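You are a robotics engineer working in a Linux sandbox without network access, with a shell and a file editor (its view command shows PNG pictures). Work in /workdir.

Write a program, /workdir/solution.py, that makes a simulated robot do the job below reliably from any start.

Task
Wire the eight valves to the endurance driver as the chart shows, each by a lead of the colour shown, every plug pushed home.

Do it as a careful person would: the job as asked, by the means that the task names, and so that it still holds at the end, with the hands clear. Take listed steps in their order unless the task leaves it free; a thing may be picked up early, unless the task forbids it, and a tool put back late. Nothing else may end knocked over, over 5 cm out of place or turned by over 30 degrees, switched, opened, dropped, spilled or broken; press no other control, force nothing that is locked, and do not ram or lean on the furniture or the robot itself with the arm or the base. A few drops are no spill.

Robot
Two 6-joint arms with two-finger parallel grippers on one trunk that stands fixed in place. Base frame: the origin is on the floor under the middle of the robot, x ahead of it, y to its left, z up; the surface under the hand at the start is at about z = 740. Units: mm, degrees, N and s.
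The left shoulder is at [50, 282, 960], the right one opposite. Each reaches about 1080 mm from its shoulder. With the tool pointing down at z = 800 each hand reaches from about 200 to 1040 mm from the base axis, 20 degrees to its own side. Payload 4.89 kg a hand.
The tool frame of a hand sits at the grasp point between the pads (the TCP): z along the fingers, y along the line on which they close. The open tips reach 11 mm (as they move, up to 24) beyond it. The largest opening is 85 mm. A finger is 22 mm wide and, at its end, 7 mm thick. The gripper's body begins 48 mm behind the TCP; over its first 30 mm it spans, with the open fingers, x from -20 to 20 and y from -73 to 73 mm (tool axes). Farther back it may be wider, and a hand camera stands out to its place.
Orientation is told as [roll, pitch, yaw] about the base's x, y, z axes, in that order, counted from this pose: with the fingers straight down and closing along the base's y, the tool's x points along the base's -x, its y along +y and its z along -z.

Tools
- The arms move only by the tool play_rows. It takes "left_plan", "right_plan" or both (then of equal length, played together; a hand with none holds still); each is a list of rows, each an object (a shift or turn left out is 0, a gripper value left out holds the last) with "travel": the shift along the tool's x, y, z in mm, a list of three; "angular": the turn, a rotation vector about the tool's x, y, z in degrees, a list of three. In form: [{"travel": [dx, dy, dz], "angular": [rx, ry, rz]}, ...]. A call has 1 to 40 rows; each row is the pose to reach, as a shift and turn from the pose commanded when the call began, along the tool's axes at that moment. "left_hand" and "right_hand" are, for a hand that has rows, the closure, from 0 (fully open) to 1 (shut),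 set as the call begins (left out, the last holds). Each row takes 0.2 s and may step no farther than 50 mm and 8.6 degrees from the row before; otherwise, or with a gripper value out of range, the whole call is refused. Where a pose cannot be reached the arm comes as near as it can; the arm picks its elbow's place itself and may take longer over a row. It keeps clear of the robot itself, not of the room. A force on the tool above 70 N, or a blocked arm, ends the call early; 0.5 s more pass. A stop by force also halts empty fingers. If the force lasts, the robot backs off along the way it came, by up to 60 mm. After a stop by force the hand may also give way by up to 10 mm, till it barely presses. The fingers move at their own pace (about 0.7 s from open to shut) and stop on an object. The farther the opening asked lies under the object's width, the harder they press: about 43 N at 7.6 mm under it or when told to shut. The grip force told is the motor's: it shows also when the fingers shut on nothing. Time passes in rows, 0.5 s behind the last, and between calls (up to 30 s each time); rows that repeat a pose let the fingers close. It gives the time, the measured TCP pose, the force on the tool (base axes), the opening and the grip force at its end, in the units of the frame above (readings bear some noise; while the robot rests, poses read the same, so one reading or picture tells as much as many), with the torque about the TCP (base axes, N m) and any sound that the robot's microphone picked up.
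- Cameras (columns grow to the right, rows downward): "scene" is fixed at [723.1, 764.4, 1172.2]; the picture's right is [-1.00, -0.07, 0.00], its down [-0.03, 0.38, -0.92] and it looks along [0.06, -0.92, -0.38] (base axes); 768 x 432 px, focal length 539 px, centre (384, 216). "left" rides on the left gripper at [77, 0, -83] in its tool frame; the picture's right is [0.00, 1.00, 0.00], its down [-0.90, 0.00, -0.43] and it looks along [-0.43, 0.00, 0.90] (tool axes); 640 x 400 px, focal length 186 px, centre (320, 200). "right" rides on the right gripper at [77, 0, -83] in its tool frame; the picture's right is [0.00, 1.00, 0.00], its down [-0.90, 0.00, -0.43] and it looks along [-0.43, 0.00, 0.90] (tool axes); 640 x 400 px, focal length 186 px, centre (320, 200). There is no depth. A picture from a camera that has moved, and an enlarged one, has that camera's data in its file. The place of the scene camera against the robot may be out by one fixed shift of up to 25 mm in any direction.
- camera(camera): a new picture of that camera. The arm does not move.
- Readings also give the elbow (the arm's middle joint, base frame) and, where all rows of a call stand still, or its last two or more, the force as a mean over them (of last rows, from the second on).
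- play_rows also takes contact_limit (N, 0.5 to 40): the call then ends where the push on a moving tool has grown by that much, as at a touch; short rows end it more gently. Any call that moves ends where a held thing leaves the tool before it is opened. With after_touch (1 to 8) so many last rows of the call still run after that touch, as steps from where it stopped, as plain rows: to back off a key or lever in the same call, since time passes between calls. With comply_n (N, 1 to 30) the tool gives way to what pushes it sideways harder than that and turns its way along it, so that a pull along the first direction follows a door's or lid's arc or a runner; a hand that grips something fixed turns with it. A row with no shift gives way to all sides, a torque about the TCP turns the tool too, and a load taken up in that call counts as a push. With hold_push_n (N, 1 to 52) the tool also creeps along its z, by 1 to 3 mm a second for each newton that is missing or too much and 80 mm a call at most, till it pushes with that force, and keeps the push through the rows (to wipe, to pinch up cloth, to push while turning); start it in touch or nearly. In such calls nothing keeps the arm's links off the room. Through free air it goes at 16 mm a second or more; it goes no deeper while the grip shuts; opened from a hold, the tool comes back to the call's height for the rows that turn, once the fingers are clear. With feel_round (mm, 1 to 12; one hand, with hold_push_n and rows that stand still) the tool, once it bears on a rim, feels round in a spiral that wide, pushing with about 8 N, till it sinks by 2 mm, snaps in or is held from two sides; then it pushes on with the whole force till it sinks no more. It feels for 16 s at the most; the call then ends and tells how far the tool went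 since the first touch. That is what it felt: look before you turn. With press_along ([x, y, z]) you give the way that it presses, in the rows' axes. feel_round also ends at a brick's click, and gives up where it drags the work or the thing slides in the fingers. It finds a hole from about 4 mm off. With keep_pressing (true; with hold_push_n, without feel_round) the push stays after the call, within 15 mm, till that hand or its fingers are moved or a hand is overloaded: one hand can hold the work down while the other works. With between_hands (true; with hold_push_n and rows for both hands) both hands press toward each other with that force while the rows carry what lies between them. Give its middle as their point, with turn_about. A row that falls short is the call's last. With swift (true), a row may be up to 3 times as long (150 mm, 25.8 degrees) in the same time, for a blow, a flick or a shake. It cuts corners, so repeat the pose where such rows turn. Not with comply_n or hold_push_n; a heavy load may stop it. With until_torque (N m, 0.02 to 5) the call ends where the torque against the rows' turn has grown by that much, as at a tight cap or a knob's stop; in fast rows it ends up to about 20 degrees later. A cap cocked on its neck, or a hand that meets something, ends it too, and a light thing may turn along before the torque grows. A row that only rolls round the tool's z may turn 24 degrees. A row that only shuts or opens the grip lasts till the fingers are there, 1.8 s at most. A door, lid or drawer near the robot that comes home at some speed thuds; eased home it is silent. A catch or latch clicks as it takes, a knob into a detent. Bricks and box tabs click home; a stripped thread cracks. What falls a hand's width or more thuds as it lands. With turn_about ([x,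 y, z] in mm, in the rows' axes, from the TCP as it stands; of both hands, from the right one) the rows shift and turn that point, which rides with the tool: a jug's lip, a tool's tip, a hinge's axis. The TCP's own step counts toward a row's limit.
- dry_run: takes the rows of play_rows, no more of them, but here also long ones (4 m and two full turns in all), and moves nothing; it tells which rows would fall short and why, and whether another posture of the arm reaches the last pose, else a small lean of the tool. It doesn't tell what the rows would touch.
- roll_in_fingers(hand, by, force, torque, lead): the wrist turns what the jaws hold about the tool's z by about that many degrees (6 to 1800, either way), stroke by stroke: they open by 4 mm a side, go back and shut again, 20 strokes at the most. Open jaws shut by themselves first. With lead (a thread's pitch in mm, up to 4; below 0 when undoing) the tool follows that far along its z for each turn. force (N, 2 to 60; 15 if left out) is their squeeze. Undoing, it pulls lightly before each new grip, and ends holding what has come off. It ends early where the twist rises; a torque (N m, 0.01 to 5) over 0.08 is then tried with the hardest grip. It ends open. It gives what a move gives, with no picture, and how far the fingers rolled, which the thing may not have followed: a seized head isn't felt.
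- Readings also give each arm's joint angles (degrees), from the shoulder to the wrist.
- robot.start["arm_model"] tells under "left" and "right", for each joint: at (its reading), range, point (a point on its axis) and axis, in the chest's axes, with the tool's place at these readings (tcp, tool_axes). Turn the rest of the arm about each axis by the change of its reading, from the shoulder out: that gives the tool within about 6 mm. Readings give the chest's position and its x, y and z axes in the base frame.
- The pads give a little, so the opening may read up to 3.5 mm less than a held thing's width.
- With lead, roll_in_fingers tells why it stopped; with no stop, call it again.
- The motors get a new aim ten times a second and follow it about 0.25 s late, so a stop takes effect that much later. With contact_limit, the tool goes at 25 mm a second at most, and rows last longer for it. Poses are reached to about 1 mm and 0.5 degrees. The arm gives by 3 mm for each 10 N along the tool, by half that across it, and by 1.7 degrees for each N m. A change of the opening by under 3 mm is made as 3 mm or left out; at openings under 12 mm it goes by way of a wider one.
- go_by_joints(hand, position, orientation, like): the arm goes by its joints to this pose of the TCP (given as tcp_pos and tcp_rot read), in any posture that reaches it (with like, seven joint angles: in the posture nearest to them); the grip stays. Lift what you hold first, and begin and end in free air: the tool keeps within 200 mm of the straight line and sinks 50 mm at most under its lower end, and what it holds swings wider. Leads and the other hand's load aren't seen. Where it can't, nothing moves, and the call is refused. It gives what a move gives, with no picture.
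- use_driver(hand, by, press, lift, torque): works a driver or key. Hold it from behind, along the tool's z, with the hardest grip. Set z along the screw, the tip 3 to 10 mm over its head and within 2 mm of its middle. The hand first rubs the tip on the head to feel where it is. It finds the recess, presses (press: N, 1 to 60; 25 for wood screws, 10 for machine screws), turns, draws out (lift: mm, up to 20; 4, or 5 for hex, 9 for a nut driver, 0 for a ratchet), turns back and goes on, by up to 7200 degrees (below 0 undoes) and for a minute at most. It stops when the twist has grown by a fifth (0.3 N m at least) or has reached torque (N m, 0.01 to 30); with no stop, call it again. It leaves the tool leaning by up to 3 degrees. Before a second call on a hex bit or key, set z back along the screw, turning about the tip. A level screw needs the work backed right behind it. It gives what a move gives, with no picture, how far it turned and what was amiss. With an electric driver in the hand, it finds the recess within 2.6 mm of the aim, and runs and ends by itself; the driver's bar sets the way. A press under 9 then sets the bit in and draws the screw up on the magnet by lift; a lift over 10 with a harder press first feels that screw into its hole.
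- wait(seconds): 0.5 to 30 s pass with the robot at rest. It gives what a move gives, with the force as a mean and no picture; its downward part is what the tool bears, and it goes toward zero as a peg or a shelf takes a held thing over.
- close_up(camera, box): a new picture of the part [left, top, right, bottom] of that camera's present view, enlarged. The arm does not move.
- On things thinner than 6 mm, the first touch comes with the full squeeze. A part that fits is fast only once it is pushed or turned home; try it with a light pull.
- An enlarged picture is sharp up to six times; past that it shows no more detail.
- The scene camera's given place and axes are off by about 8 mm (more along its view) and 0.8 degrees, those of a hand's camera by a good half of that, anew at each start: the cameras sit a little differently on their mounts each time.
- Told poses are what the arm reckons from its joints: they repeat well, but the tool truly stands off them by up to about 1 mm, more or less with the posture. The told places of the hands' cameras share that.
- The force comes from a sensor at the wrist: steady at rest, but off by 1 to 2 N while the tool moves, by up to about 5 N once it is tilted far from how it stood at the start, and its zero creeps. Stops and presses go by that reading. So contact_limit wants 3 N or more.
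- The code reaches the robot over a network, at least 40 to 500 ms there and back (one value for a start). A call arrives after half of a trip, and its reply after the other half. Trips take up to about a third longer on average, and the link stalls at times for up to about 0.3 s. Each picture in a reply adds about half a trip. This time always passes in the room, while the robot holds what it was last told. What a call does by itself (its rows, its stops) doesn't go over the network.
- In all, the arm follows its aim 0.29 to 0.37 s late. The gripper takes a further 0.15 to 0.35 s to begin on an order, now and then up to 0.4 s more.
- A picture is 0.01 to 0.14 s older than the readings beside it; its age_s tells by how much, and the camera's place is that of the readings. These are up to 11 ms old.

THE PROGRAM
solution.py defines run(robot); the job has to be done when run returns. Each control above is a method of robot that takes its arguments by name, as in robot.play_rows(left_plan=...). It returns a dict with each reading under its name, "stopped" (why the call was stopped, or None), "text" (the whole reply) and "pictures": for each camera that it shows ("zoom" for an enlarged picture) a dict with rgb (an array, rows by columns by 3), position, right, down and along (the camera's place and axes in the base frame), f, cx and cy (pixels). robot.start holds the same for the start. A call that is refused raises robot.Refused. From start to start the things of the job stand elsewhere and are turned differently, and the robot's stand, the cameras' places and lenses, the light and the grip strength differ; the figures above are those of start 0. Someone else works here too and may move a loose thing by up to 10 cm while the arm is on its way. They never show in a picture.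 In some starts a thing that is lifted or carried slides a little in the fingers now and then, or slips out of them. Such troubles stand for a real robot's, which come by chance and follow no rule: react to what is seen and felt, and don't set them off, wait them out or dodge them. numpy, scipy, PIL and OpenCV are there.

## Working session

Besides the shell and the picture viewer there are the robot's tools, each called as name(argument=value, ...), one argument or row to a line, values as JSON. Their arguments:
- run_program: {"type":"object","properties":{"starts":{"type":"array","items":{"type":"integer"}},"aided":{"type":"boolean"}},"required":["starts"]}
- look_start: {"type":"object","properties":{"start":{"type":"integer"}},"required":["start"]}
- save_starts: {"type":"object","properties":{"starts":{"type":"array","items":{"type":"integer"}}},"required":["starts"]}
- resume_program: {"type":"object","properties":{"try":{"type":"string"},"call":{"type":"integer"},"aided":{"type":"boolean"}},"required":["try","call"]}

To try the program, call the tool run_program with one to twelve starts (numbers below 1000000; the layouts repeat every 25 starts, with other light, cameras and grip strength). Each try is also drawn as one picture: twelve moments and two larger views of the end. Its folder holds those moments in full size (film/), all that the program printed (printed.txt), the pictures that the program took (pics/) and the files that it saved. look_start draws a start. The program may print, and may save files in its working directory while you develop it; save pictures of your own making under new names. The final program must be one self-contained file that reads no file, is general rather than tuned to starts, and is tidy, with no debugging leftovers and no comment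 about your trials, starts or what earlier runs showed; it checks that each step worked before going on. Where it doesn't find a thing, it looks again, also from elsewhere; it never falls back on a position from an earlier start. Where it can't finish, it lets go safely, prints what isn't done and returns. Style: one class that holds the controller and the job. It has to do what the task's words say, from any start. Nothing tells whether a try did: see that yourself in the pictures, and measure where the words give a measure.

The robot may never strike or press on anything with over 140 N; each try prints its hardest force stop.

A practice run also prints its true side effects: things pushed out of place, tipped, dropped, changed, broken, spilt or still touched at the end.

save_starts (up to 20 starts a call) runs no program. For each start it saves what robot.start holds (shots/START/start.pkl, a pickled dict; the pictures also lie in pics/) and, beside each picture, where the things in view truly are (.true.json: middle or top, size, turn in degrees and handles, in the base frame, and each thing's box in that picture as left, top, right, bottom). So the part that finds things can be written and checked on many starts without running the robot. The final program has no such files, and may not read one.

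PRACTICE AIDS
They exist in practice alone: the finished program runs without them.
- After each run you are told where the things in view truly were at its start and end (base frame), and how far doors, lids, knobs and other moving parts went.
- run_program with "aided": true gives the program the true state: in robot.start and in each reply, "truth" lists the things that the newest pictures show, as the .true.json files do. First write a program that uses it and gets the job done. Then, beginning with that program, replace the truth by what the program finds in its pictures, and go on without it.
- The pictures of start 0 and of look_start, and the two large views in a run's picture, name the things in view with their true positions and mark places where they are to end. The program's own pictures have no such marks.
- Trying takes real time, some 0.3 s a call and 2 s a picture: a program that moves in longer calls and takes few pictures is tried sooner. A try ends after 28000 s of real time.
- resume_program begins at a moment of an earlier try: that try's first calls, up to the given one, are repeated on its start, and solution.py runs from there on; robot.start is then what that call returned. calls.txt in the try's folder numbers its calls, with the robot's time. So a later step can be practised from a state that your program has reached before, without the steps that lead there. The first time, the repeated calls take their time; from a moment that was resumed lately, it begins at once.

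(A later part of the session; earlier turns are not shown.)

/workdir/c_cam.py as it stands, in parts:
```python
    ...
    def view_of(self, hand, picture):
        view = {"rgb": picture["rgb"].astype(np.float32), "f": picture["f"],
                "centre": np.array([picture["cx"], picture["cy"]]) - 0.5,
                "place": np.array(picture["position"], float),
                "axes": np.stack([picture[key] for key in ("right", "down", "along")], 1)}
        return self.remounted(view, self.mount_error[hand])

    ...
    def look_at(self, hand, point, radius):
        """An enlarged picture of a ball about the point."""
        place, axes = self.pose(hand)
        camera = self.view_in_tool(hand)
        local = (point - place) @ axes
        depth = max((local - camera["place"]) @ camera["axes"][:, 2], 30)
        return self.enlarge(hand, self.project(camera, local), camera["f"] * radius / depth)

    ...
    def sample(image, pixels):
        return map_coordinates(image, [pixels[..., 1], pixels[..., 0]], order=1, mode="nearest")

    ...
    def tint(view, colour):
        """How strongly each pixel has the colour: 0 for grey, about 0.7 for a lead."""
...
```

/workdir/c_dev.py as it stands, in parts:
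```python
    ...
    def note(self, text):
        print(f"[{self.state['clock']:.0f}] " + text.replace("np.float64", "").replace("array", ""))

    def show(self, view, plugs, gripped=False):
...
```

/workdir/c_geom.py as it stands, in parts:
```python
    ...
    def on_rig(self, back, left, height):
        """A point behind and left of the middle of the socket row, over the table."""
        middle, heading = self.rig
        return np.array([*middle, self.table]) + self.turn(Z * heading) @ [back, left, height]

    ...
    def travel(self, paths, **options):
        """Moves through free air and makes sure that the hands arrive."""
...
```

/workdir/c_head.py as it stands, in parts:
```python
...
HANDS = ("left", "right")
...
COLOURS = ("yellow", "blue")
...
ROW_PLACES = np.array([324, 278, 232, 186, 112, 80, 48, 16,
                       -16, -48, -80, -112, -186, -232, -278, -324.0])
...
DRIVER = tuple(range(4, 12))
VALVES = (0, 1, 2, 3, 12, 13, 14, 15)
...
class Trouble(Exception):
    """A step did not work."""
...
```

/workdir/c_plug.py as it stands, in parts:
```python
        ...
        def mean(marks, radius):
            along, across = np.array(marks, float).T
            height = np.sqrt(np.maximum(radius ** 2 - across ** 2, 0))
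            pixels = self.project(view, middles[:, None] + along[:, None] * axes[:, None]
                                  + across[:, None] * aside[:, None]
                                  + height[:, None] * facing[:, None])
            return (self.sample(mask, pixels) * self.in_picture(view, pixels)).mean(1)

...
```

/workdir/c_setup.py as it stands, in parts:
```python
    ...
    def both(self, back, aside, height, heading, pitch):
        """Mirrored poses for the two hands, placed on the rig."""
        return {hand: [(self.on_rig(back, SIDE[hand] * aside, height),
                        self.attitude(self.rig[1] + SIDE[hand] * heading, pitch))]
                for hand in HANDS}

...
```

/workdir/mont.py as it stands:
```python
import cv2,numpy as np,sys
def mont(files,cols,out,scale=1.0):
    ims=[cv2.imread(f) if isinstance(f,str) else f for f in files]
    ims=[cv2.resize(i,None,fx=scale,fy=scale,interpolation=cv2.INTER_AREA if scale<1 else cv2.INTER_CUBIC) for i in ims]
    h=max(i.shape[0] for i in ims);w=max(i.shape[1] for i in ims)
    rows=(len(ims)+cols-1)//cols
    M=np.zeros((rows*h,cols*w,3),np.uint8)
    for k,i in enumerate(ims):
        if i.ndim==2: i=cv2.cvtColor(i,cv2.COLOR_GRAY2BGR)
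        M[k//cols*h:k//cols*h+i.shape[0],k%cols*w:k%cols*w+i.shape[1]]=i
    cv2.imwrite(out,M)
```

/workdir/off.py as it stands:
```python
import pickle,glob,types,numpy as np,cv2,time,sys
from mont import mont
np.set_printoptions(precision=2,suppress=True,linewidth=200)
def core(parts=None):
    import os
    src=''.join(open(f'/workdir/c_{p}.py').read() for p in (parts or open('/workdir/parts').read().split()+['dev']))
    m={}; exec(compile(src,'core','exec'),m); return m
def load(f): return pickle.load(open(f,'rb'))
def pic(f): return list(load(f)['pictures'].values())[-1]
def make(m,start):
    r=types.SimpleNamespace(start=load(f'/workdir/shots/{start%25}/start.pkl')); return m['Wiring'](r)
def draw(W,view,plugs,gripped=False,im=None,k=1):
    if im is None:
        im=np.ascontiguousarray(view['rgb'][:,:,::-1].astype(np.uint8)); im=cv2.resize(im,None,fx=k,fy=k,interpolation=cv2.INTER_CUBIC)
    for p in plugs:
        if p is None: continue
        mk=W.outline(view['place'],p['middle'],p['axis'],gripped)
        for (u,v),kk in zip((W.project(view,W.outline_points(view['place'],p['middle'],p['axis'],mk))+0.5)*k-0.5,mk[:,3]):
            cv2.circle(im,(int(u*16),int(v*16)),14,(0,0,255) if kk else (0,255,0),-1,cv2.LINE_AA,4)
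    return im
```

run_program(
  starts=[0,4,7,10],
)

```text
start 0: the program crashed; ended at 242 s after 175 calls; force stops 0; side effects: wr yellow1 a is still touched; picture: runs/011_start0/film.png
truly, at the start (base frame, mm): yellow test lead middle [1026.0, 246.0, 743.0]; yellow plug middle [924.0, 284.0, 747.0], turned -98.0 degrees; yellow plug middle [918.0, 237.0, 747.0], turned -98.0 degrees; blue test lead middle [1008.0, 135.0, 743.0]; blue plug middle [913.0, 186.0, 747.0], turned -105.0 degrees; blue plug middle [901.0, 138.0, 747.0], turned -106.0 degrees; blue test lead middle [933.0, -13.0, 743.0]; blue plug middle [831.0, 20.0, 747.0], turned -95.0 degrees; blue plug middle [827.0, -28.0, 747.0], turned -95.0 degrees; yellow test lead middle [931.0, 101.0, 744.0]; yellow plug middle [825.0, 102.0, 747.0], turned -78.0 degrees; yellow plug middle [830.0, 64.0, 747.0], turned -80.0 degrees; blue test lead middle [933.0, -198.0, 743.0]; blue plug middle [836.0, -151.0, 747.0], turned -103.0 degrees; blue plug middle [825.0, -198.0, 747.0], turned -103.0 degrees; yellow test lead middle [937.0, -104.0, 743.0]
truly, at the end (base frame, mm): yellow test lead middle [893.0, -3.0, 1141.0]; yellow plug middle [850.0, 18.0, 1242.0], turned -114.0 degrees; yellow plug middle [893.0, -31.0, 955.0], turned 55.0 degrees; blue test lead middle [1008.0, 135.0, 743.0]; blue plug middle [913.0, 186.0, 747.0], turned -105.0 degrees; blue plug middle [901.0, 138.0, 747.0], turned -106.0 degrees; blue test lead middle [933.0, -13.0, 743.0]; blue plug middle [831.0, 20.0, 747.0], turned -95.0 degrees; blue plug middle [827.0, -28.0, 747.0], turned -95.0 degrees; yellow test lead middle [931.0, 101.0, 744.0]; yellow plug middle [825.0, 102.0,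 747.0], turned -78.0 degrees; yellow plug middle [830.0, 64.0, 747.0], turned -80.0 degrees; blue test lead middle [933.0, -198.0, 743.0]; blue plug middle [836.0, -151.0, 747.0], turned -103.0 degrees; blue plug middle [825.0, -198.0, 747.0], turned -103.0 degrees; yellow test lead middle [937.0, -104.0, 743.0]
.18] s0.92 f0.90 width 14.8
  shown 38
[173] held left yellow [ 3.76 -0.22 14.63] [-0.82  0.01 -0.57] tip [29.05 -0.44 32.03] s0.88 f0.97 width 14.8
  shown 39
[176] ring at 55: [0.41 0.14 0.  ]
  shown 40
[179] ring at 14: [1.49 0.15 0.  ]
[181] push 0 5: off [ 0.52 -0.    7.27] F [2.3 0.3 4.1] False
[182] push 0 0: off [ 0.42 -0.    4.07] F [ 0.3  0.  10.1] False
[184] push 0 -4: off [0.12 0.2  2.57] F [ 0.4  0.9 15.6] False
[185] push 0 -7: off [ 0.52  0.1  -1.23] F [ 1.2  0.8 12.1] True
[186] relaxed: off [ 0.72  0.1  -1.13] F [ 4.3  0.  -2.1]
  shown 41
  shown 42
[194] held right yellow [ 3.78 -0.88 14.  ] [-0.81  0.   -0.59] tip [28.53 -1.   32.15] s0.83 f1.00 width 14.8
  shown 43
[197] ring at 55: [0.45 0.14 0.  ]
  shown 44
[200] ring at 14: [0.89 0.24 0.  ]
[202] push 0 5: off [ 0.32 -0.33  7.63] F [ 2.1 -0.6  4.5] False
[204] push 0 0: off [ 0.42 -0.43  5.33] F [-0.2 -1.4  8. ] False
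[205] push 0 -4: off [ 0.32 -0.23  3.73] F [-0.7 -4.1 14.4] False
[206] push 0 -7: off [ 0.22 -0.23 -0.67] F [-0.6 -3.7 12.8] True
[207] relaxed: off [ 0.52 -0.23 -0.57] F [ 0.6 -2.7  0.2]
  shown 45
[213] checkpoint call 158
  shown 46
  shown 47
[216] 12 plugs
[216] choose 6.2 left yellow [927.77 283.29 747.36] [ 0.99 -0.15  0.01] tip [897.44 288.03 747.03] s0.92 f0.74 room 31.1
  shown 48
[221] refined yellow [926.96 282.7  747.31] [ 0.99 -0.14 -0.02] tip [896.56 286.96 747.88] s1.00 f0.74
  shown 49
[239] hanging yellow [885.63 -23.83 959.14] [0.12 0.07 0.99] tip [882.01 -25.95 928.72] s0.97 f0.80
  shown 50
[241] hanging yellow [889.07 -37.56 960.76] [0.07 0.11 0.99] tip [886.87 -41.   930.33] s1.00 f0.83
  shown 51
[241] hanging yellow [887.    13.42 956.72] [ 0.08 -0.06  0.99] tip [884.5   15.23 926.17] s0.58 f0.89
  shown 52
[241] hanging None
Traceback (most recent call last):
  File "solution.py", line 905, in run
    W.wire(W.links)
    ~~~~~~^^^^^^^^^
  File "solution.py", line 821, in wire
    self.catch(OTHER[hand])
    ~~~~~~~~~~^^^^^^^^^^^^^
  File "solution.py", line 738, in catch
    seen.append(self.sight_hanging(hand, plug, 35))
                ~~~~~~~~~~~~~~~~~~^^^^^^^^^^^^^^^^
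  File "solution.py", line 720, in sight_hanging
    raise Trouble("the hanging plug is not in sight")
<run_path>.Trouble: the hanging plug is not in sight

start 4: the program ran to its end; ended at 487 s after 300 calls; force stops 0; side effects: none; picture: runs/011_start4/film.png
truly, at the start (base frame, mm): yellow test lead middle [965.0, 302.0, 743.0]; yellow plug middle [867.0, 348.0, 747.0], turned -102.0 degrees; yellow plug middle [857.0, 301.0, 747.0], turned -102.0 degrees; blue test lead middle [1003.0, 184.0, 743.0]; blue plug middle [921.0, 254.0, 747.0], turned -118.0 degrees; blue plug middle [899.0, 211.0, 747.0], turned -118.0 degrees; blue test lead middle [973.0, 77.0, 743.0]; blue plug middle [865.0, 76.0, 747.0], turned -77.0 degrees; blue plug middle [876.0, 29.0, 747.0], turned -77.0 degrees; yellow test lead middle [917.0, 198.0, 744.0]; yellow plug middle [812.0, 205.0, 747.0], turned -79.0 degrees; yellow plug middle [821.0, 158.0, 747.0], turned -80.0 degrees; blue test lead middle [966.0, -160.0, 745.0]; blue plug middle [874.0, -104.0, 747.0], turned -107.0 degrees; blue plug middle [858.0, -150.0, 747.0], turned -105.0 degrees; yellow test lead middle [900.0, -109.0, 743.0]
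truly, at the end (base frame, mm): yellow test lead middle [736.0, 203.0, 818.0]; yellow plug middle [710.0, 288.0, 821.0], turned 115.0 degrees; yellow plug middle [710.0, 122.0, 807.0], turned 46.0 degrees; blue test lead middle [1003.0, 183.0, 743.0]; blue plug middle [921.0, 254.0, 747.0], turned -118.0 degrees; blue plug middle [901.0, 214.0, 747.0], turned -121.0 degrees; blue test lead middle [973.0, 77.0, 743.0]; blue plug middle [865.0, 76.0, 747.0], turned -77.0 degrees; blue plug middle [876.0, 29.0, 747.0], turned -77.0 degrees; yellow test lead middle [737.0, 133.0, 824.0]; yellow plug middle [710.0, 242.0, 821.0], turned 108.0 degrees; yellow plug middle [710.0, 26.0, 807.0], turned 75.0 degrees; blue test lead middle [966.0, -160.0, 745.0]; blue plug middle [874.0, -104.0, 747.0], turned -107.0 degrees; blue plug middle [858.0, -150.0, 747.0], turned -105.0 degrees; yellow test lead middle [900.0, -109.0, 743.0]
s
[378] choose 6.9 right yellow [ 826.79 -239.99  746.75] [ 0.97 -0.23  0.1 ] tip [ 797.09 -232.83  743.73] s0.99 f0.77 room 30.7
  shown 73
[384] refined yellow [ 825.35 -239.41  747.86] [ 0.97 -0.23 -0.01] tip [ 795.45 -232.46  748.03] s1.00 f0.85
  shown 74
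[405] hanging yellow [915.28   3.54 951.05] [ 0.02 -0.01  1.  ] tip [914.7    3.8  920.36] s1.00 f0.95
  shown 75
[407] hanging yellow [891.35   5.09 949.93] [ 0.07 -0.    1.  ] tip [889.15   5.15 919.31] s1.00 f0.94
  shown 76
[407] hanging yellow [891.61   5.   949.83] [ 0.07 -0.    1.  ] tip [889.37   5.09 919.21] s1.00 f0.97
  shown 77
[407] hanging yellow [891.41   5.13 949.9 ] [ 0.08 -0.01  1.  ] tip [889.08   5.28 919.29] s1.00 f0.97
  shown 78
[414] held left yellow [ 3.84 -0.51 15.95] [-0.81  0.   -0.59] tip [28.72 -0.57 33.93] s0.95 f1.00 width 14.8
  shown 79
[423] hanging yellow [879.69 -11.23 949.94] [0.36 0.1  0.93] tip [868.59 -14.23 921.47] s1.00 f0.88
  shown 80
[426] hanging yellow [874.05 -11.45 949.37] [0.37 0.1  0.92] tip [862.74 -14.55 920.99] s1.00 f0.78
  shown 81
[426] hanging yellow [872.88 -12.06 949.63] [0.35 0.09 0.93] tip [862.07 -14.79 921.03] s1.00 f0.78
  shown 82
[426] hanging yellow [873.2  -11.87 949.53] [0.36 0.09 0.93] tip [862.21 -14.72 921.01] s1.00 f0.82
  shown 83
[432] held right yellow [ 3.49 -0.49 15.19] [-0.82 -0.   -0.58] tip [28.54 -0.48 32.94] s0.93 f0.96 width 14.8
  shown 84
[438] held right yellow [ 3.54 -0.48 15.14] [-0.82  0.   -0.58] tip [28.61 -0.51 32.85] s0.98 f1.00 width 14.8
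  shown 85
[442] ring at 55: [0.65 0.09 0.  ]
  shown 86
[445] ring at 14: [1.31 0.2  0.  ]
[448] push 0 5: off [ 0.05 -0.11  7.49] F [-0.2  0.1  6. ] False
[450] push 0 0: off [-0.35 -0.31  4.89] F [-0.5  0.  10.1] False
[451] push 0 -4: off [-0.15 -0.31  3.79] F [-3.4 -0.6 14.6] False
[452] push 0 -7: off [-0.05 -0.31 -0.31] F [ 0.7  0.1 12.3] True
[454] relaxed: off [ 0.35 -0.31 -0.21] F [ 0.6  0.7 -1.6]
  shown 87
  shown 88
[463] held left yellow [ 3.81 -0.48 16.02] [-0.81  0.   -0.58] tip [28.75 -0.62 33.91] s0.89 f0.99 width 14.8
  shown 89
[467] ring at 55: [-0.31 -0.2   0.  ]
  shown 90
[470] ring at 14: [-1.18  0.33  0.  ]
[473] push 0 5: off [0.49 0.22 7.26] F [1.  0.7 4.6] False
[475] push 0 0: off [0.59 0.22 4.56] F [-0.9  1.2  8.1] False
[476] push 0 -4: off [0.39 0.12 3.36] F [-1.4  2.1 13. ] False
[477] push 0 -7: off [ 0.49  0.42 -1.14] F [-0.7  1.7 10.8] True
[479] relaxed: off [ 0.79  0.32 -1.04] F [ 3.1  0.9 -2.7]
  shown 91
[486] checkpoint call 300

start 7: the program ran to its end; ended at 447 s after 294 calls; force stops 0; side effects: none; picture: runs/011_start7/film.png
truly, at the start (base frame, mm): yellow test lead middle [995.0, 356.0, 744.0]; yellow plug middle [900.0, 410.0, 747.0], turned -111.0 degrees; yellow plug middle [891.0, 371.0, 747.0], turned -110.0 degrees; blue test lead middle [965.0, 336.0, 745.0]; blue plug middle [866.0, 336.0, 748.0], turned 82.0 degrees; blue plug middle [865.0, 298.0, 747.0], turned 114.0 degrees; blue test lead middle [942.0, 107.0, 743.0]; blue plug middle [836.0, 129.0, 747.0], turned -89.0 degrees; blue plug middle [837.0, 81.0, 747.0], turned -89.0 degrees; yellow test lead middle [911.0, 176.0, 743.0]; yellow plug middle [815.0, 225.0, 747.0], turned -104.0 degrees; yellow plug middle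 [803.0, 178.0, 747.0], turned -104.0 degrees; blue test lead middle [947.0, -88.0, 759.0]; blue plug middle [840.0, -77.0, 747.0], turned 62.0 degrees; blue plug middle [851.0, -115.0, 747.0], turned 139.0 degrees; yellow test lead middle [946.0, -34.0, 743.0]
truly, at the end (base frame, mm): yellow test lead middle [745.0, 261.0, 820.0]; yellow plug middle [710.0, 338.0, 821.0], turned 122.0 degrees; yellow plug middle [710.0, 173.0, 807.0], turned 39.0 degrees; blue test lead middle [958.0, 372.0, 758.0]; blue plug middle [867.0, 318.0, 747.0], turned -53.0 degrees; blue plug middle [881.0, 306.0, 748.0], turned -138.0 degrees; blue test lead middle [942.0, 107.0, 743.0]; blue plug middle [836.0, 129.0, 747.0], turned -89.0 degrees; blue plug middle [837.0, 81.0, 747.0], turned -89.0 degrees; yellow test lead middle [911.0, 176.0, 743.0]; yellow plug middle [815.0, 225.0, 747.0], turned -104.0 degrees; yellow plug middle [803.0, 178.0, 747.0], turned -104.0 degrees; blue test lead middle [730.0, 262.0, 844.0]; blue plug middle [710.0, 384.0, 821.0], turned 78.0 degrees; blue plug middle [710.0, 140.0, 807.0], turned 128.0 degrees; yellow test lead middle [946.0, -34.0, 743.0]
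.00 f0.91
  shown 70
[364] hanging blue [901.74   2.17 963.36] [ 0.   -0.02  1.  ] tip [901.61   2.74 932.67] s1.00 f0.89
  shown 71
[364] hanging blue [892.21  20.41 963.78] [ 0.04 -0.08  1.  ] tip [891.12  22.78 933.2 ] s1.00 f0.95
  shown 72
[364] hanging blue [898.45   2.05 963.2 ] [ 0.01 -0.02  1.  ] tip [898.24   2.52 932.5 ] s1.00 f0.88
  shown 73
[364] hanging blue [893.64  13.35 963.33] [ 0.02 -0.05  1.  ] tip [892.95  14.89 932.68] s1.00 f0.93
  shown 74
[364] hanging blue [895.39   9.99 963.19] [ 0.02 -0.04  1.  ] tip [894.91  11.22 932.51] s1.00 f0.92
  shown 75
[364] hanging blue [895.36   8.39 963.11] [ 0.01 -0.04  1.  ] tip [894.91   9.52 932.43] s1.00 f0.87
  shown 76
[364] hanging blue [895.41   8.29 963.11] [ 0.02 -0.04  1.  ] tip [894.94   9.42 932.44] s1.00 f0.87
  shown 77
[379] held left blue [ 2.54 -1.69 13.85] [-0.82  0.01 -0.57] tip [27.74 -1.93 31.39] s0.68 f0.96 width 14.4
  shown 78
[388] hanging blue [868.84 -11.84 962.44] [ 0.3  -0.04  0.95] tip [859.5  -10.7  933.22] s1.00 f0.93
  shown 79
[390] hanging blue [866.69 -12.42 962.25] [ 0.32 -0.03  0.95] tip [856.87 -11.44 933.18] s0.98 f0.95
  shown 80
[390] hanging blue [866.74 -12.43 962.24] [ 0.32 -0.03  0.95] tip [857.03 -11.4  933.13] s0.96 f0.94
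  shown 81
[390] hanging blue [866.72 -12.4  962.28] [ 0.32 -0.03  0.95] tip [856.96 -11.4  933.19] s0.96 f0.94
  shown 82
[396] held right blue [ 3.82 -0.38 14.66] [-0.81 -0.   -0.59] tip [28.71 -0.25 32.64] s0.92 f0.97 width 14.8
  shown 83
[404] held left blue [ 2.49 -1.7  13.9 ] [-0.82  0.   -0.57] tip [27.67 -1.81 31.45] s0.70 f0.99 width 14.4
  shown 84
[408] ring at 55: [1.62 0.27 0.  ]
  shown 85
[410] ring at 14: None
[413] push 0 5: off [0.94 0.12 8.12] F [ 2.3 -0.9  6.3] False
[414] push 0 0: off [0.94 0.02 5.62] F [-0.1 -0.2 12.4] False
[416] push 0 -4: off [0.84 0.02 0.92] F [ 0.3 -0.3 11.6] True
[417] relaxed: off [1.04 0.12 0.92] F [ 0.7 -0.3  2.7]
  shown 86
  shown 87
[426] held right blue [ 3.86 -0.34 14.61] [-0.81 -0.   -0.58] tip [28.78 -0.31 32.54] s0.85 f1.00 width 14.8
  shown 88
[429] ring at 55: [-0.12 -0.21  0.  ]
  shown 89
[432] ring at 14: [-0.88  0.03  0.  ]
[435] push 0 5: off [0.25 0.22 8.22] F [-0.4 -0.2  3.1] False
[436] push 0 0: off [0.05 0.02 5.32] F [-1.  -1.   6.9] False
[437] push 0 -4: off [-0.35 -0.18  4.32] F [-1.1 -1.  12.9] False
[439] push 0 -7: off [-0.15  0.02  0.12] F [-0.6 -0.1 10.8] True
[440] relaxed: off [ 0.15  0.12 -0.28] F [-0.1  0.7 -2.7]
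  shown 90
[446] checkpoint call 294

start 10: the program ran to its end; ended at 440 s after 294 calls; force stops 0; side effects: none; picture: runs/011_start10/film.png
truly, at the start (base frame, mm): yellow test lead middle [985.0, 404.0, 743.0]; yellow plug middle [878.0, 424.0, 747.0], turned -88.0 degrees; yellow plug middle [880.0, 376.0, 747.0], turned -88.0 degrees; blue test lead middle [950.0, 240.0, 744.0]; blue plug middle [871.0, 316.0, 747.0], turned -124.0 degrees; blue plug middle [852.0, 278.0, 747.0], turned -125.0 degrees; blue test lead middle [931.0, 111.0, 743.0]; blue plug middle [827.0, 138.0, 747.0], turned -92.0 degrees; blue plug middle [826.0, 91.0, 747.0], turned -92.0 degrees; yellow test lead middle [921.0, 233.0, 746.0]; yellow plug middle [822.0, 242.0, 748.0], turned 76.0 degrees; yellow plug middle [822.0, 197.0, 747.0], turned 116.0 degrees; blue test lead middle [976.0, -108.0, 743.0]; blue plug middle [881.0, -56.0, 747.0], turned -105.0 degrees; blue plug middle [869.0, -102.0, 747.0], turned -105.0 degrees; yellow test lead middle [910.0, -27.0, 743.0]
truly, at the end (base frame, mm): yellow test lead middle [724.0, 260.0, 820.0]; yellow plug middle [710.0, 338.0, 821.0], turned 118.0 degrees; yellow plug middle [710.0, 172.0, 807.0], turned 49.0 degrees; blue test lead middle [658.0, 182.0, 831.0]; blue plug middle [710.0, 108.0, 808.0], turned 71.0 degrees; blue plug middle [710.0, 246.0, 821.0], turned 126.0 degrees; blue test lead middle [931.0, 111.0, 743.0]; blue plug middle [827.0, 138.0, 747.0], turned -92.0 degrees; blue plug middle [826.0, 91.0, 747.0], turned -92.0 degrees; yellow test lead middle [750.0, 185.0, 852.0]; yellow plug middle [710.0, 292.0, 821.0], turned -173.0 degrees; yellow plug middle [710.0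, 76.0, 807.0], turned -27.0 degrees; blue test lead middle [976.0, -108.0, 743.0]; blue plug middle [881.0, -56.0, 747.0], turned -105.0 degrees; blue plug middle [869.0, -102.0, 747.0], turned -105.0 degrees; yellow test lead middle [910.0, -27.0, 743.0]
refined yellow [803.35 210.67 747.44] [0.98 0.18 0.01] tip [773.13 205.22 747.27] s1.00 f0.81
  shown 71
[362] hanging yellow [895.7    2.71 952.03] [ 0.01 -0.04  1.  ] tip [895.36   3.96 921.35] s1.00 f0.95
  shown 72
[364] hanging yellow [894.45   2.03 952.29] [ 0.   -0.04  1.  ] tip [894.34   3.31 921.62] s1.00 f0.97
  shown 73
[364] hanging yellow [894.26   1.94 952.29] [ 0.   -0.04  1.  ] tip [894.19   3.29 921.62] s1.00 f0.97
  shown 74
[364] hanging yellow [894.24   1.95 952.36] [ 0.   -0.04  1.  ] tip [894.17   3.3  921.69] s1.00 f0.98
  shown 75
[369] held right yellow [ 1.84  0.37 14.37] [-0.82  0.   -0.57] tip [26.97  0.32 32.  ] s0.91 f1.00 width 13.9
  shown 76
[378] hanging yellow [873.4   18.67 947.27] [ 0.35 -0.13  0.93] tip [862.52  22.78 918.86] s0.92 f0.84
  shown 77
[381] hanging yellow [878.81  20.61 946.96] [ 0.34 -0.16  0.93] tip [868.28  25.4  918.52] s0.94 f0.89
  shown 78
[381] hanging yellow [874.44  13.35 946.28] [ 0.35 -0.12  0.93] tip [863.73  17.04 917.74] s0.94 f0.80
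  shown 79
[381] hanging yellow [878.5    9.11 946.27] [ 0.34 -0.14  0.93] tip [868.18  13.28 917.66] s1.00 f0.79
  shown 80
[381] hanging yellow [878.3   10.55 946.26] [ 0.34 -0.14  0.93] tip [867.96  14.72 917.65] s1.00 f0.79
  shown 81
[381] hanging yellow [878.27  10.57 946.25] [ 0.34 -0.14  0.93] tip [867.9   14.75 917.66] s1.00 f0.79
  shown 82
[391] held left yellow [ 3.05  0.22 13.47] [-0.81 -0.   -0.59] tip [27.87  0.31 31.54] s0.85 f0.99 width 14.4
  shown 83
[398] held left yellow [ 3.1   0.23 13.43] [-0.81 -0.   -0.58] tip [28.08  0.32 31.28] s0.92 f0.94 width 14.4
  shown 84
[402] ring at 55: [0.49 0.22 0.  ]
  shown 85
[404] ring at 14: None
[407] push 0 5: off [0.01 0.17 7.37] F [0.2 0.6 5.6] False
[408] push 0 0: off [-0.19 -0.03  5.57] F [-1.2  2.1 13.5] False
[409] push 0 -4: off [-0.09  0.17  0.97] F [-3.1  1.1 11.5] True
[411] relaxed: off [0.01 0.27 0.97] F [0.8 0.  2.7]
  shown 86
  shown 87
[419] held right yellow [ 1.78  0.4  14.42] [-0.82  0.01 -0.58] tip [26.88  0.2  32.11] s0.98 f0.99 width 13.9
  shown 88
[423] ring at 55: [ 0.53 -0.19  0.  ]
  shown 89
[425] ring at 14: [0.3  0.09 0.  ]
[428] push 0 5: off [ 0.28 -0.19  8.05] F [2.7 1.2 5.6] False
[429] push 0 0: off [ 0.28 -0.29  5.25] F [-0.1 -1.5 11.7] False
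[430] push 0 -4: off [-0.02 -0.19  3.95] F [-0.4 -1.9 16.3] False
[432] push 0 -7: off [ 0.08 -0.29 -0.05] F [ 0.9 -1.5 14.3] True
[433] relaxed: off [ 0.28 -0.29  0.05] F [ 0.9 -0.3  4.1]
  shown 90
[439] checkpoint call 294
```

```bash
cd /workdir; python - <<'E'
from mont import mont
import glob,cv2
L=[]
for s in (4,7,10):
    L+=[cv2.imread(f)[140:432,200:620] for f in sorted(glob.glob(f'runs/011_start{s}/n*done.jpg'))]
mont(L,4,'v/a.png',1.15)
E
for s in 0 4 7 10; do echo $s; grep -c "push 0 5" runs/011_start$s/printed.txt; grep "push [^0]" runs/011_start$s/printed.txt | head; grep -E "relaxed|ring at 55" runs/011_start$s/printed.txt | cut -d: -f2 | cut -c1-26 | tr '\n' ' '; echo; done
```

```text
0
4
 [0.9  0.01 0.  ]  off [ 0.7   0.1  -1.06] F  [0.95 0.2  0.  ]  off [ 0.73 -0.08 -0.5 ] F  [0.41 0.14 0.  ]  off [ 0.72  0.1  -1.13] F  [0.45 0.14 0.  ]  off [ 0.52 -0.23 -0.57] F 
4
8
 [0.11 0.31 0.  ]  off [ 1.05  0.17 -0.78] F  [-0.02 -0.28  0.  ]  off [-0.09 -0.49 -0.27] F  [0.49 0.12 0.  ]  off [ 0.76  0.17 -0.85] F  [-0.03 -0.61  0.  ]  off [-0.11 -0.48 -0.48] F  [0.21 0.01 0.  ]  off [ 0.71  0.12 -0.61] F  [-0.01 -0.02  0.  ]  off [ 0.15 -0.48 -0.31] F  [0.65 0.09 0.  ]  off [ 0.35 -0.31 -0.21] F  [-0.31 -0.2   0.  ]  off [ 0.79  0.32 -1.04] F 
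7
8
 [1.35 0.04 0.  ]  off [0.66 0.26 0.8 ] F [   [-0.17 -0.15  0.  ]  off [ 0.32  0.11 -0.22] F  [0.81 0.38 0.  ]  off [ 0.63 -0.06  0.76] F  [-0.15 -0.15  0.  ]  off [-0.04 -0.21 -0.42] F  [1.17 0.23 0.  ]  off [0.69 0.33 0.89] F [0  [-0.17 -0.23  0.  ]  off [-0.4  -0.26  0.01] F  [1.62 0.27 0.  ]  off [1.04 0.12 0.92] F [   [-0.12 -0.21  0.  ]  off [ 0.15  0.12 -0.28] F 
10
8
 [0.48 0.3  0.  ]  off [0.18 0.17 0.91] F [-  [ 0.66 -0.01  0.  ]  off [ 0.27 -0.04  0.02] F  [0.21 0.39 0.  ]  off [0.06 0.01 1.16] F [-  [0.67 0.09 0.  ]  off [ 0.49 -0.07  0.02] F  [ 0.62 -0.11  0.  ]  off [0.17 0.18 1.15] F [1  [ 0.32 -0.14  0.  ]  off [ 0.54 -0.02  0.11] F  [0.49 0.22 0.  ]  off [0.01 0.27 0.97] F [0  [ 0.53 -0.19  0.  ]  off [ 0.28 -0.29  0.05] F 
```

View /workdir/v/a.png

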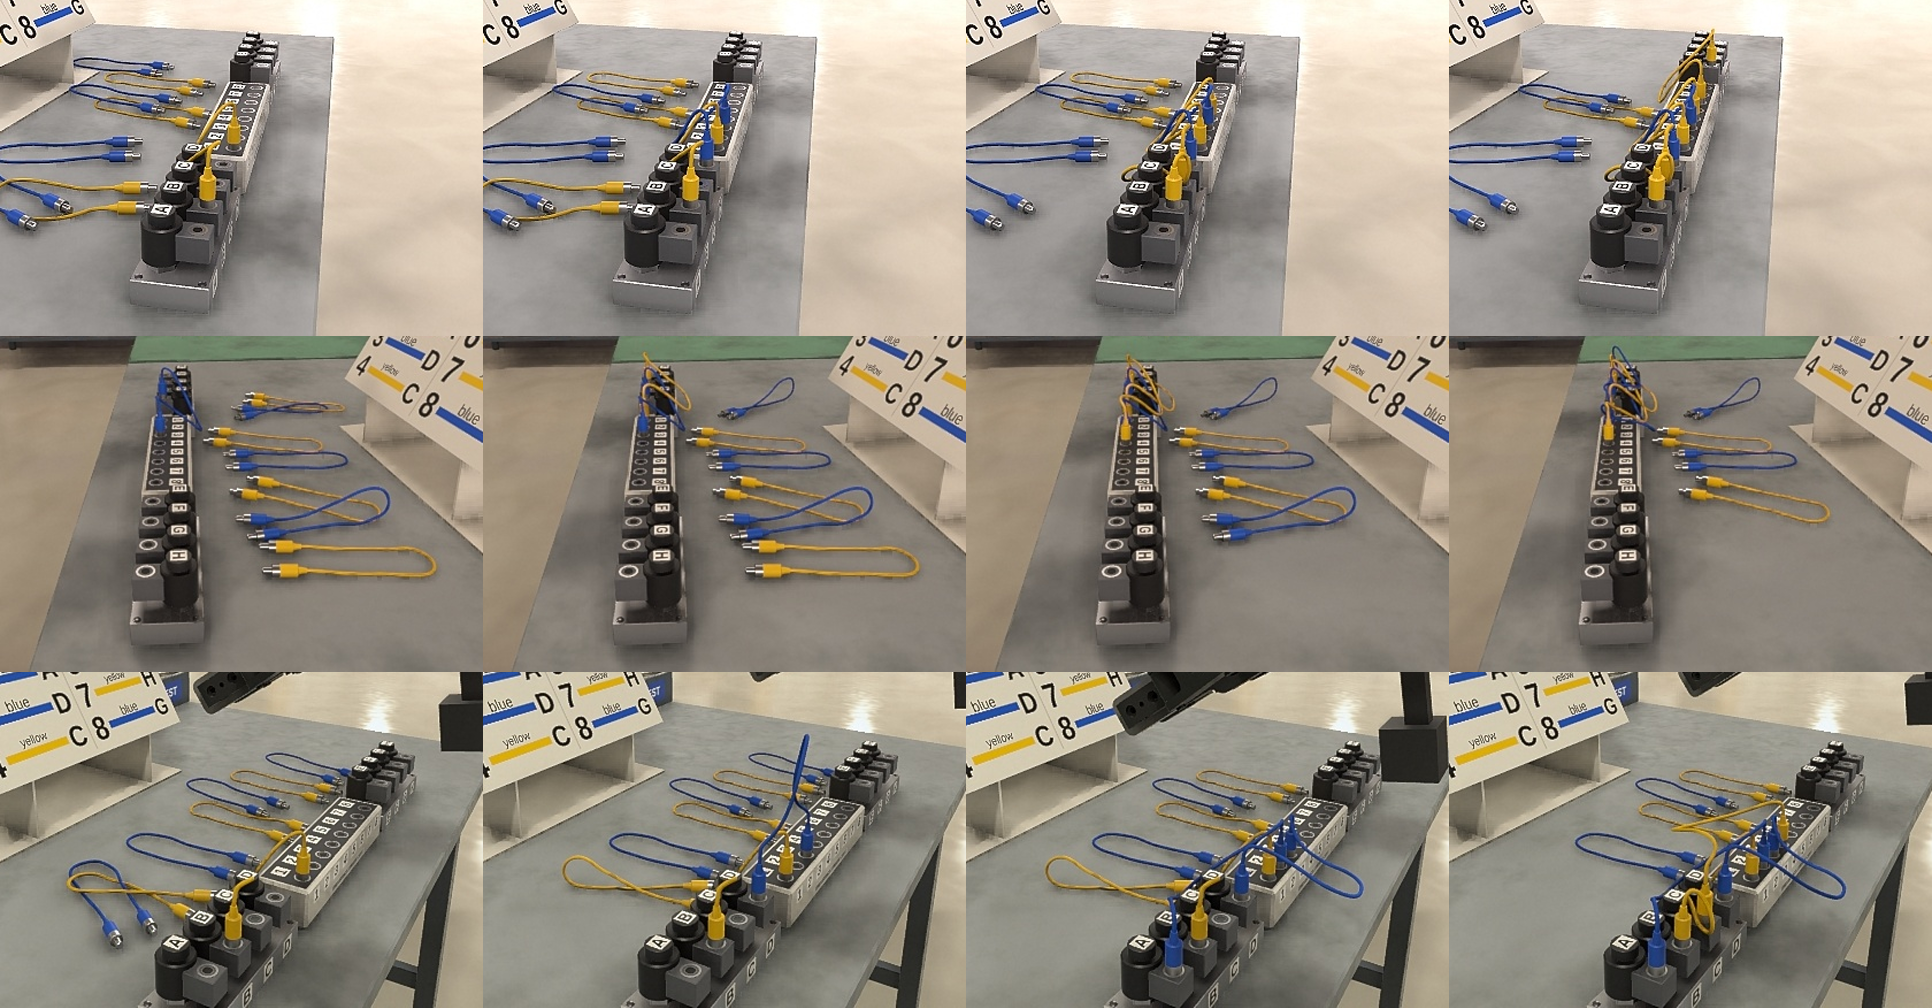

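```bash
cd /workdir; python - <<'E'
from off import *
ims=[]
for s in (0,4,7,10):
    for f in ('left5z','right5z'):
        ims.append(pic(f'runs/006_start{s}/{f}.pkl')['rgb'][::-1,::-1,::-1])
for s in (0,7):
    for f in ('left5','right5'): ims.append(pic(f'runs/006_start{s}/{f}.pkl')['rgb'][::-1,::-1,::-1])
mont(ims,4,'v/a.png',0.75)
E
```

```text
(no output)
```

View /workdir/v/a.png

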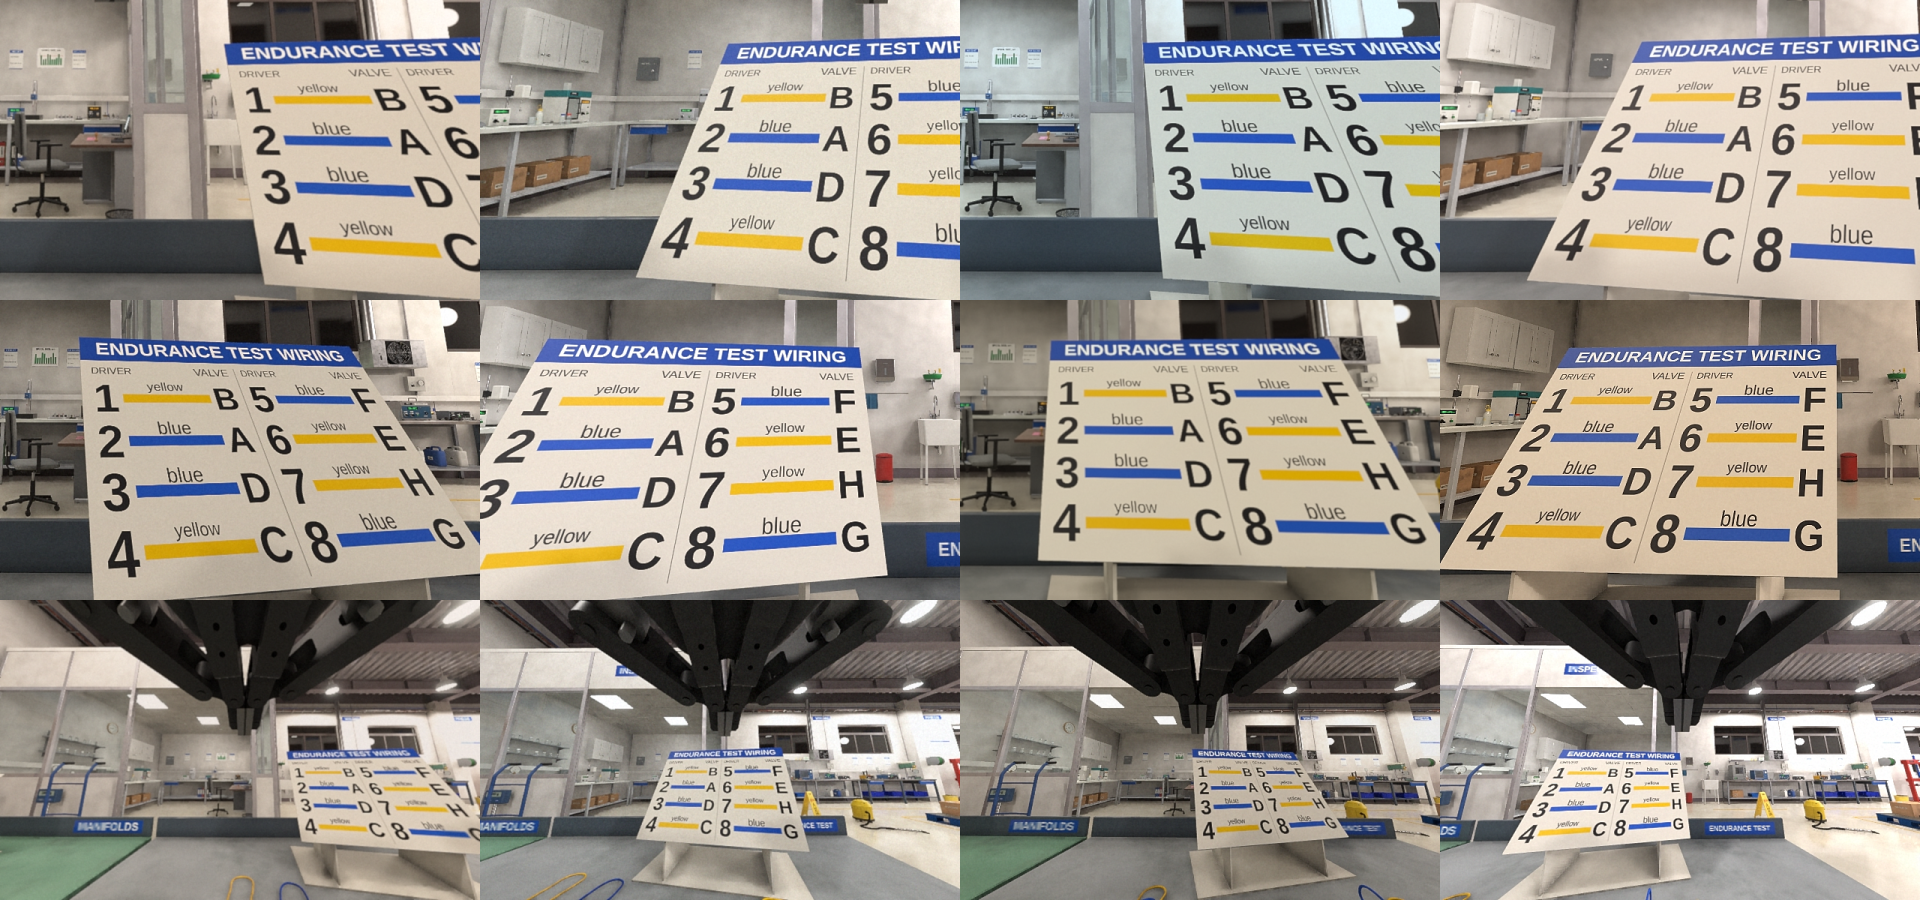

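```bash
cd /workdir; cat > c_chart.py <<'E'
    # The chart

    def chart_bars(self, view):
        """The coloured bars on white: colour, left end and right end. The picture is upside down."""
        light = view["rgb"].min(2)
        bars = []
        for colour in COLOURS:
            count, parts = cv2.connectedComponents((self.tint(view, colour) > 0.4).astype(np.uint8))
            for part in np.flatnonzero(np.bincount(parts.ravel())[1:] > 50) + 1:
                pixels = np.argwhere(parts == part)[:, ::-1]
                middle = pixels.mean(0)
                variances, ways = np.linalg.eigh(np.cov(pixels.T))
                width, length = np.sqrt(12 * variances)
                way = ways[:, 1] * np.sign(ways[0, 1])
                beside = np.array([middle + along * length * way + across * width * ways[:, 0]
                                   for along in (-0.4, 0.4) for across in (-1.3, 1.3)])
                if (4 < length / width < 16 and len(pixels) > 0.85 * width * length and way[0] > 0.8
                        and np.median(self.sample(light, beside)) > 1.5 * light[parts == part].mean()):
                    bars.append((colour, middle + way * length / 2, middle - way * length / 2))
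        return bars

    @staticmethod
    def glyph_shape(ink):
        """The ink scaled to fill a square, as a vector of length one."""
        left, top, width, height = cv2.boundingRect(ink.astype(np.uint8))
        shape = cv2.resize(ink[top:top + height, left:left + width].astype(np.float32), (20, 20),
                           interpolation=cv2.INTER_AREA)
        shape = cv2.GaussianBlur(shape, (0, 0), 1.0).ravel()
        return (shape - shape.mean()) / (np.linalg.norm(shape - shape.mean()) + 1e-9)

    def glyph_at(self, view, middle, rightward, downward):
        """The shape of the dark sign in a parallelogram of the picture."""
        grid = np.linspace(-0.5, 0.5, 64)
        patch = self.sample(view["rgb"].max(2),
                            middle + grid[:, None, None] * downward + grid[:, None] * rightward)
        _, parts = cv2.connectedComponents(
            (patch < np.mean(np.percentile(patch, (3, 80)))).astype(np.uint8))
        inner = np.bincount(parts[14:50, 14:50].ravel(), minlength=2)
        return self.glyph_shape(parts == 1 + inner[1:].argmax())

    def read_signs(self, shapes, signs):
        """Which of the signs each shape is, each used once, or None if one fits badly."""
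        models = []
        for sign in signs:
            ink = np.zeros((120, 120), np.uint8)
            cv2.putText(ink, sign, (20, 100), cv2.FONT_HERSHEY_SIMPLEX, 3.5, 1, 13)
            models.append(self.glyph_shape(ink))
        likeness = np.array(shapes) @ np.array(models).T
        rows, choice = linear_sum_assignment(likeness, maximize=True)
        self.likeness = likeness
        return choice if likeness[rows, choice].min() > 0.5 else None

    def links_in(self, view):
        """The chart's rows as driver socket, valve socket and colour, or None."""
        bars = self.chart_bars(view)
        ends = np.array([bar[1:] for bar in bars]).reshape(-1, 2, 2)
        lengths = np.linalg.norm(ends[:, 0] - ends[:, 1], axis=1)
        gaps = np.linalg.norm(ends[:, None] - ends, axis=3).max(2) + 1e6 * np.eye(len(bars))
        rows = [row for row in range(len(bars)) if gaps[row].min() < 0.9 * lengths[row]]
        if len(rows) != len(DRIVER):
            return None
        shapes = [[], []]
        for row in rows:
            rightward = ends[row, 1] - ends[row, 0]
            for side, outward in enumerate((-1, 1)):
                downward = ends[gaps[row].argmin(), side] - ends[row, side]
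                shapes[side].append(self.glyph_at(
                    view, ends[row, side] + 0.22 * outward * rightward, 0.56 * rightward,
                    -1.15 * np.sign(downward[1]) * downward))
        channels = self.read_signs(shapes[0], "12345678")
        self.l0 = self.likeness
        valves = self.read_signs(shapes[1], "ABCDEFGH")
        if channels is None or valves is None:
            return None
        return sorted((DRIVER[channel], VALVES[valve], bars[row][0])
                      for channel, valve, row in zip(channels, valves, rows))

    def read_chart(self):
        """Reads the chart until two pictures agree."""
        readings = []
        for back, aside, height, radius in ((90, 140, 330, 200), (40, 170, 380, 260),
                                            (110, 200, 300, 300), (60, 140, 430, 400)):
            self.travel(self.both(back, aside, height, -12, 62))
            for hand in HANDS:
                view = self.look_at(hand, self.on_rig(440, 0, 240), radius)
                links = self.links_in(view)
                self.show(view, [])
                self.note(f"chart {links}")
                if links and links in readings:
                    self.links = sorted(links, key=lambda link: abs(ROW_PLACES[link[0]]
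                                                                    - ROW_PLACES[link[1]]))
                    return
                readings.append(links)
        raise Trouble("the chart cannot be read")

E
echo "head geom cam rig chart plug setup job" > parts
cat > t12.py <<'E'
from off import *
m=core()
truth=[(4,1,'yellow'),(5,0,'blue'),(6,3,'blue'),(7,2,'yellow'),(8,13,'blue'),(9,12,'yellow'),(10,15,'yellow'),(11,14,'blue')]
def margin(L):
    from scipy.optimize import linear_sum_assignment as lsa
    r,c=lsa(L,maximize=True); best=L[r,c].sum(); mm=9
    for i,j in zip(r,c):
        K=L.copy(); K[i,j]=-9; a,b=lsa(K,maximize=True); mm=min(mm,best-K[a,b].sum())
    return 'min %.2f margin %.2f'%(L[r,c].min(),mm)
if __name__=='__main__':
  for s in (0,4,7,10):
    W=make(m,s)
    for f in ('left5z','right5z','left5','right5'):
        v=W.view_of('left',pic(f'runs/006_start{s}/{f}.pkl')); W.likeness=None
        l=W.links_in(v); print(s,f,len(W.chart_bars(v)),l==truth if l else None,*([margin(W.l0),margin(W.likeness)] if W.likeness is not None else []))
E
python t12.py
```

```text
0 left5z 5 None
0 right5z 9 None
0 left5 6 None
0 right5 11 None min 0.01 margin 0.09 min 0.81 margin 0.25
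4 left5z 7 None
4 right5z 8 None min 0.21 margin 0.00 min -0.05 margin 0.13
4 left5 11 None
4 right5 8 None
7 left5z 8 None min 0.02 margin 0.11 min 0.84 margin 0.25
7 right5z 8 None min 0.20 margin 0.09 min 0.85 margin 0.25
7 left5 10 None
7 right5 9 None
10 left5z 8 None min 0.01 margin 0.06 min 0.84 margin 0.24
10 right5z 8 None min 0.01 margin 0.07 min 0.83 margin 0.27
10 left5 8 None
10 right5 8 None
```

```bash
cd /workdir; python - <<'E'
from off import *
m=core(); W=make(m,7)
P=[]
o=W.glyph_shape
def g(ink): P.append(cv2.resize(ink.astype(np.uint8)*255,(100,100))); return o(ink)
W.glyph_shape=g
for s,f in ((7,'left5z'),(10,'right5z')):
    v=W.view_of('left',pic(f'runs/006_start{s}/{f}.pkl')); W.links_in(v); print(W.l0)
mont(P,16,'v/a.png')
E
```

```text
[[ 0.33 -0.12  0.17  0.75 -0.02  0.17  0.01  0.14]
 [-0.11  0.48  0.25 -0.12 -0.08 -0.17  0.95 -0.04]
 [-0.06 -0.    0.39  0.    0.68  0.96 -0.21  0.77]
 [ 0.02  0.56  0.27  0.18  0.09 -0.15  0.33 -0.08]
 [ 0.13  0.19  0.43 -0.03  0.53  0.72 -0.06  0.88]
 [ 0.36  0.51  0.73 -0.19  0.49  0.41  0.3   0.63]
 [ 0.1   0.87  0.23 -0.33 -0.01 -0.13  0.38  0.08]
 [ 0.02  0.07  0.53 -0.22  0.91  0.67 -0.13  0.65]]
[[ 0.27 -0.08  0.17  0.8   0.01  0.18 -0.01  0.12]
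 [-0.12  0.46  0.26 -0.08 -0.08 -0.17  0.95 -0.05]
 [-0.04  0.02  0.35  0.13  0.59  0.94 -0.22  0.76]
 [ 0.01  0.54  0.27  0.2   0.08 -0.17  0.34 -0.1 ]
 [ 0.12  0.19  0.44 -0.01  0.5   0.68 -0.04  0.85]
 [ 0.35  0.56  0.69 -0.14  0.47  0.39  0.25  0.62]
 [ 0.07  0.88  0.28 -0.31  0.03 -0.08  0.46  0.13]
 [ 0.    0.06  0.55 -0.12  0.92  0.74 -0.07  0.68]]
```

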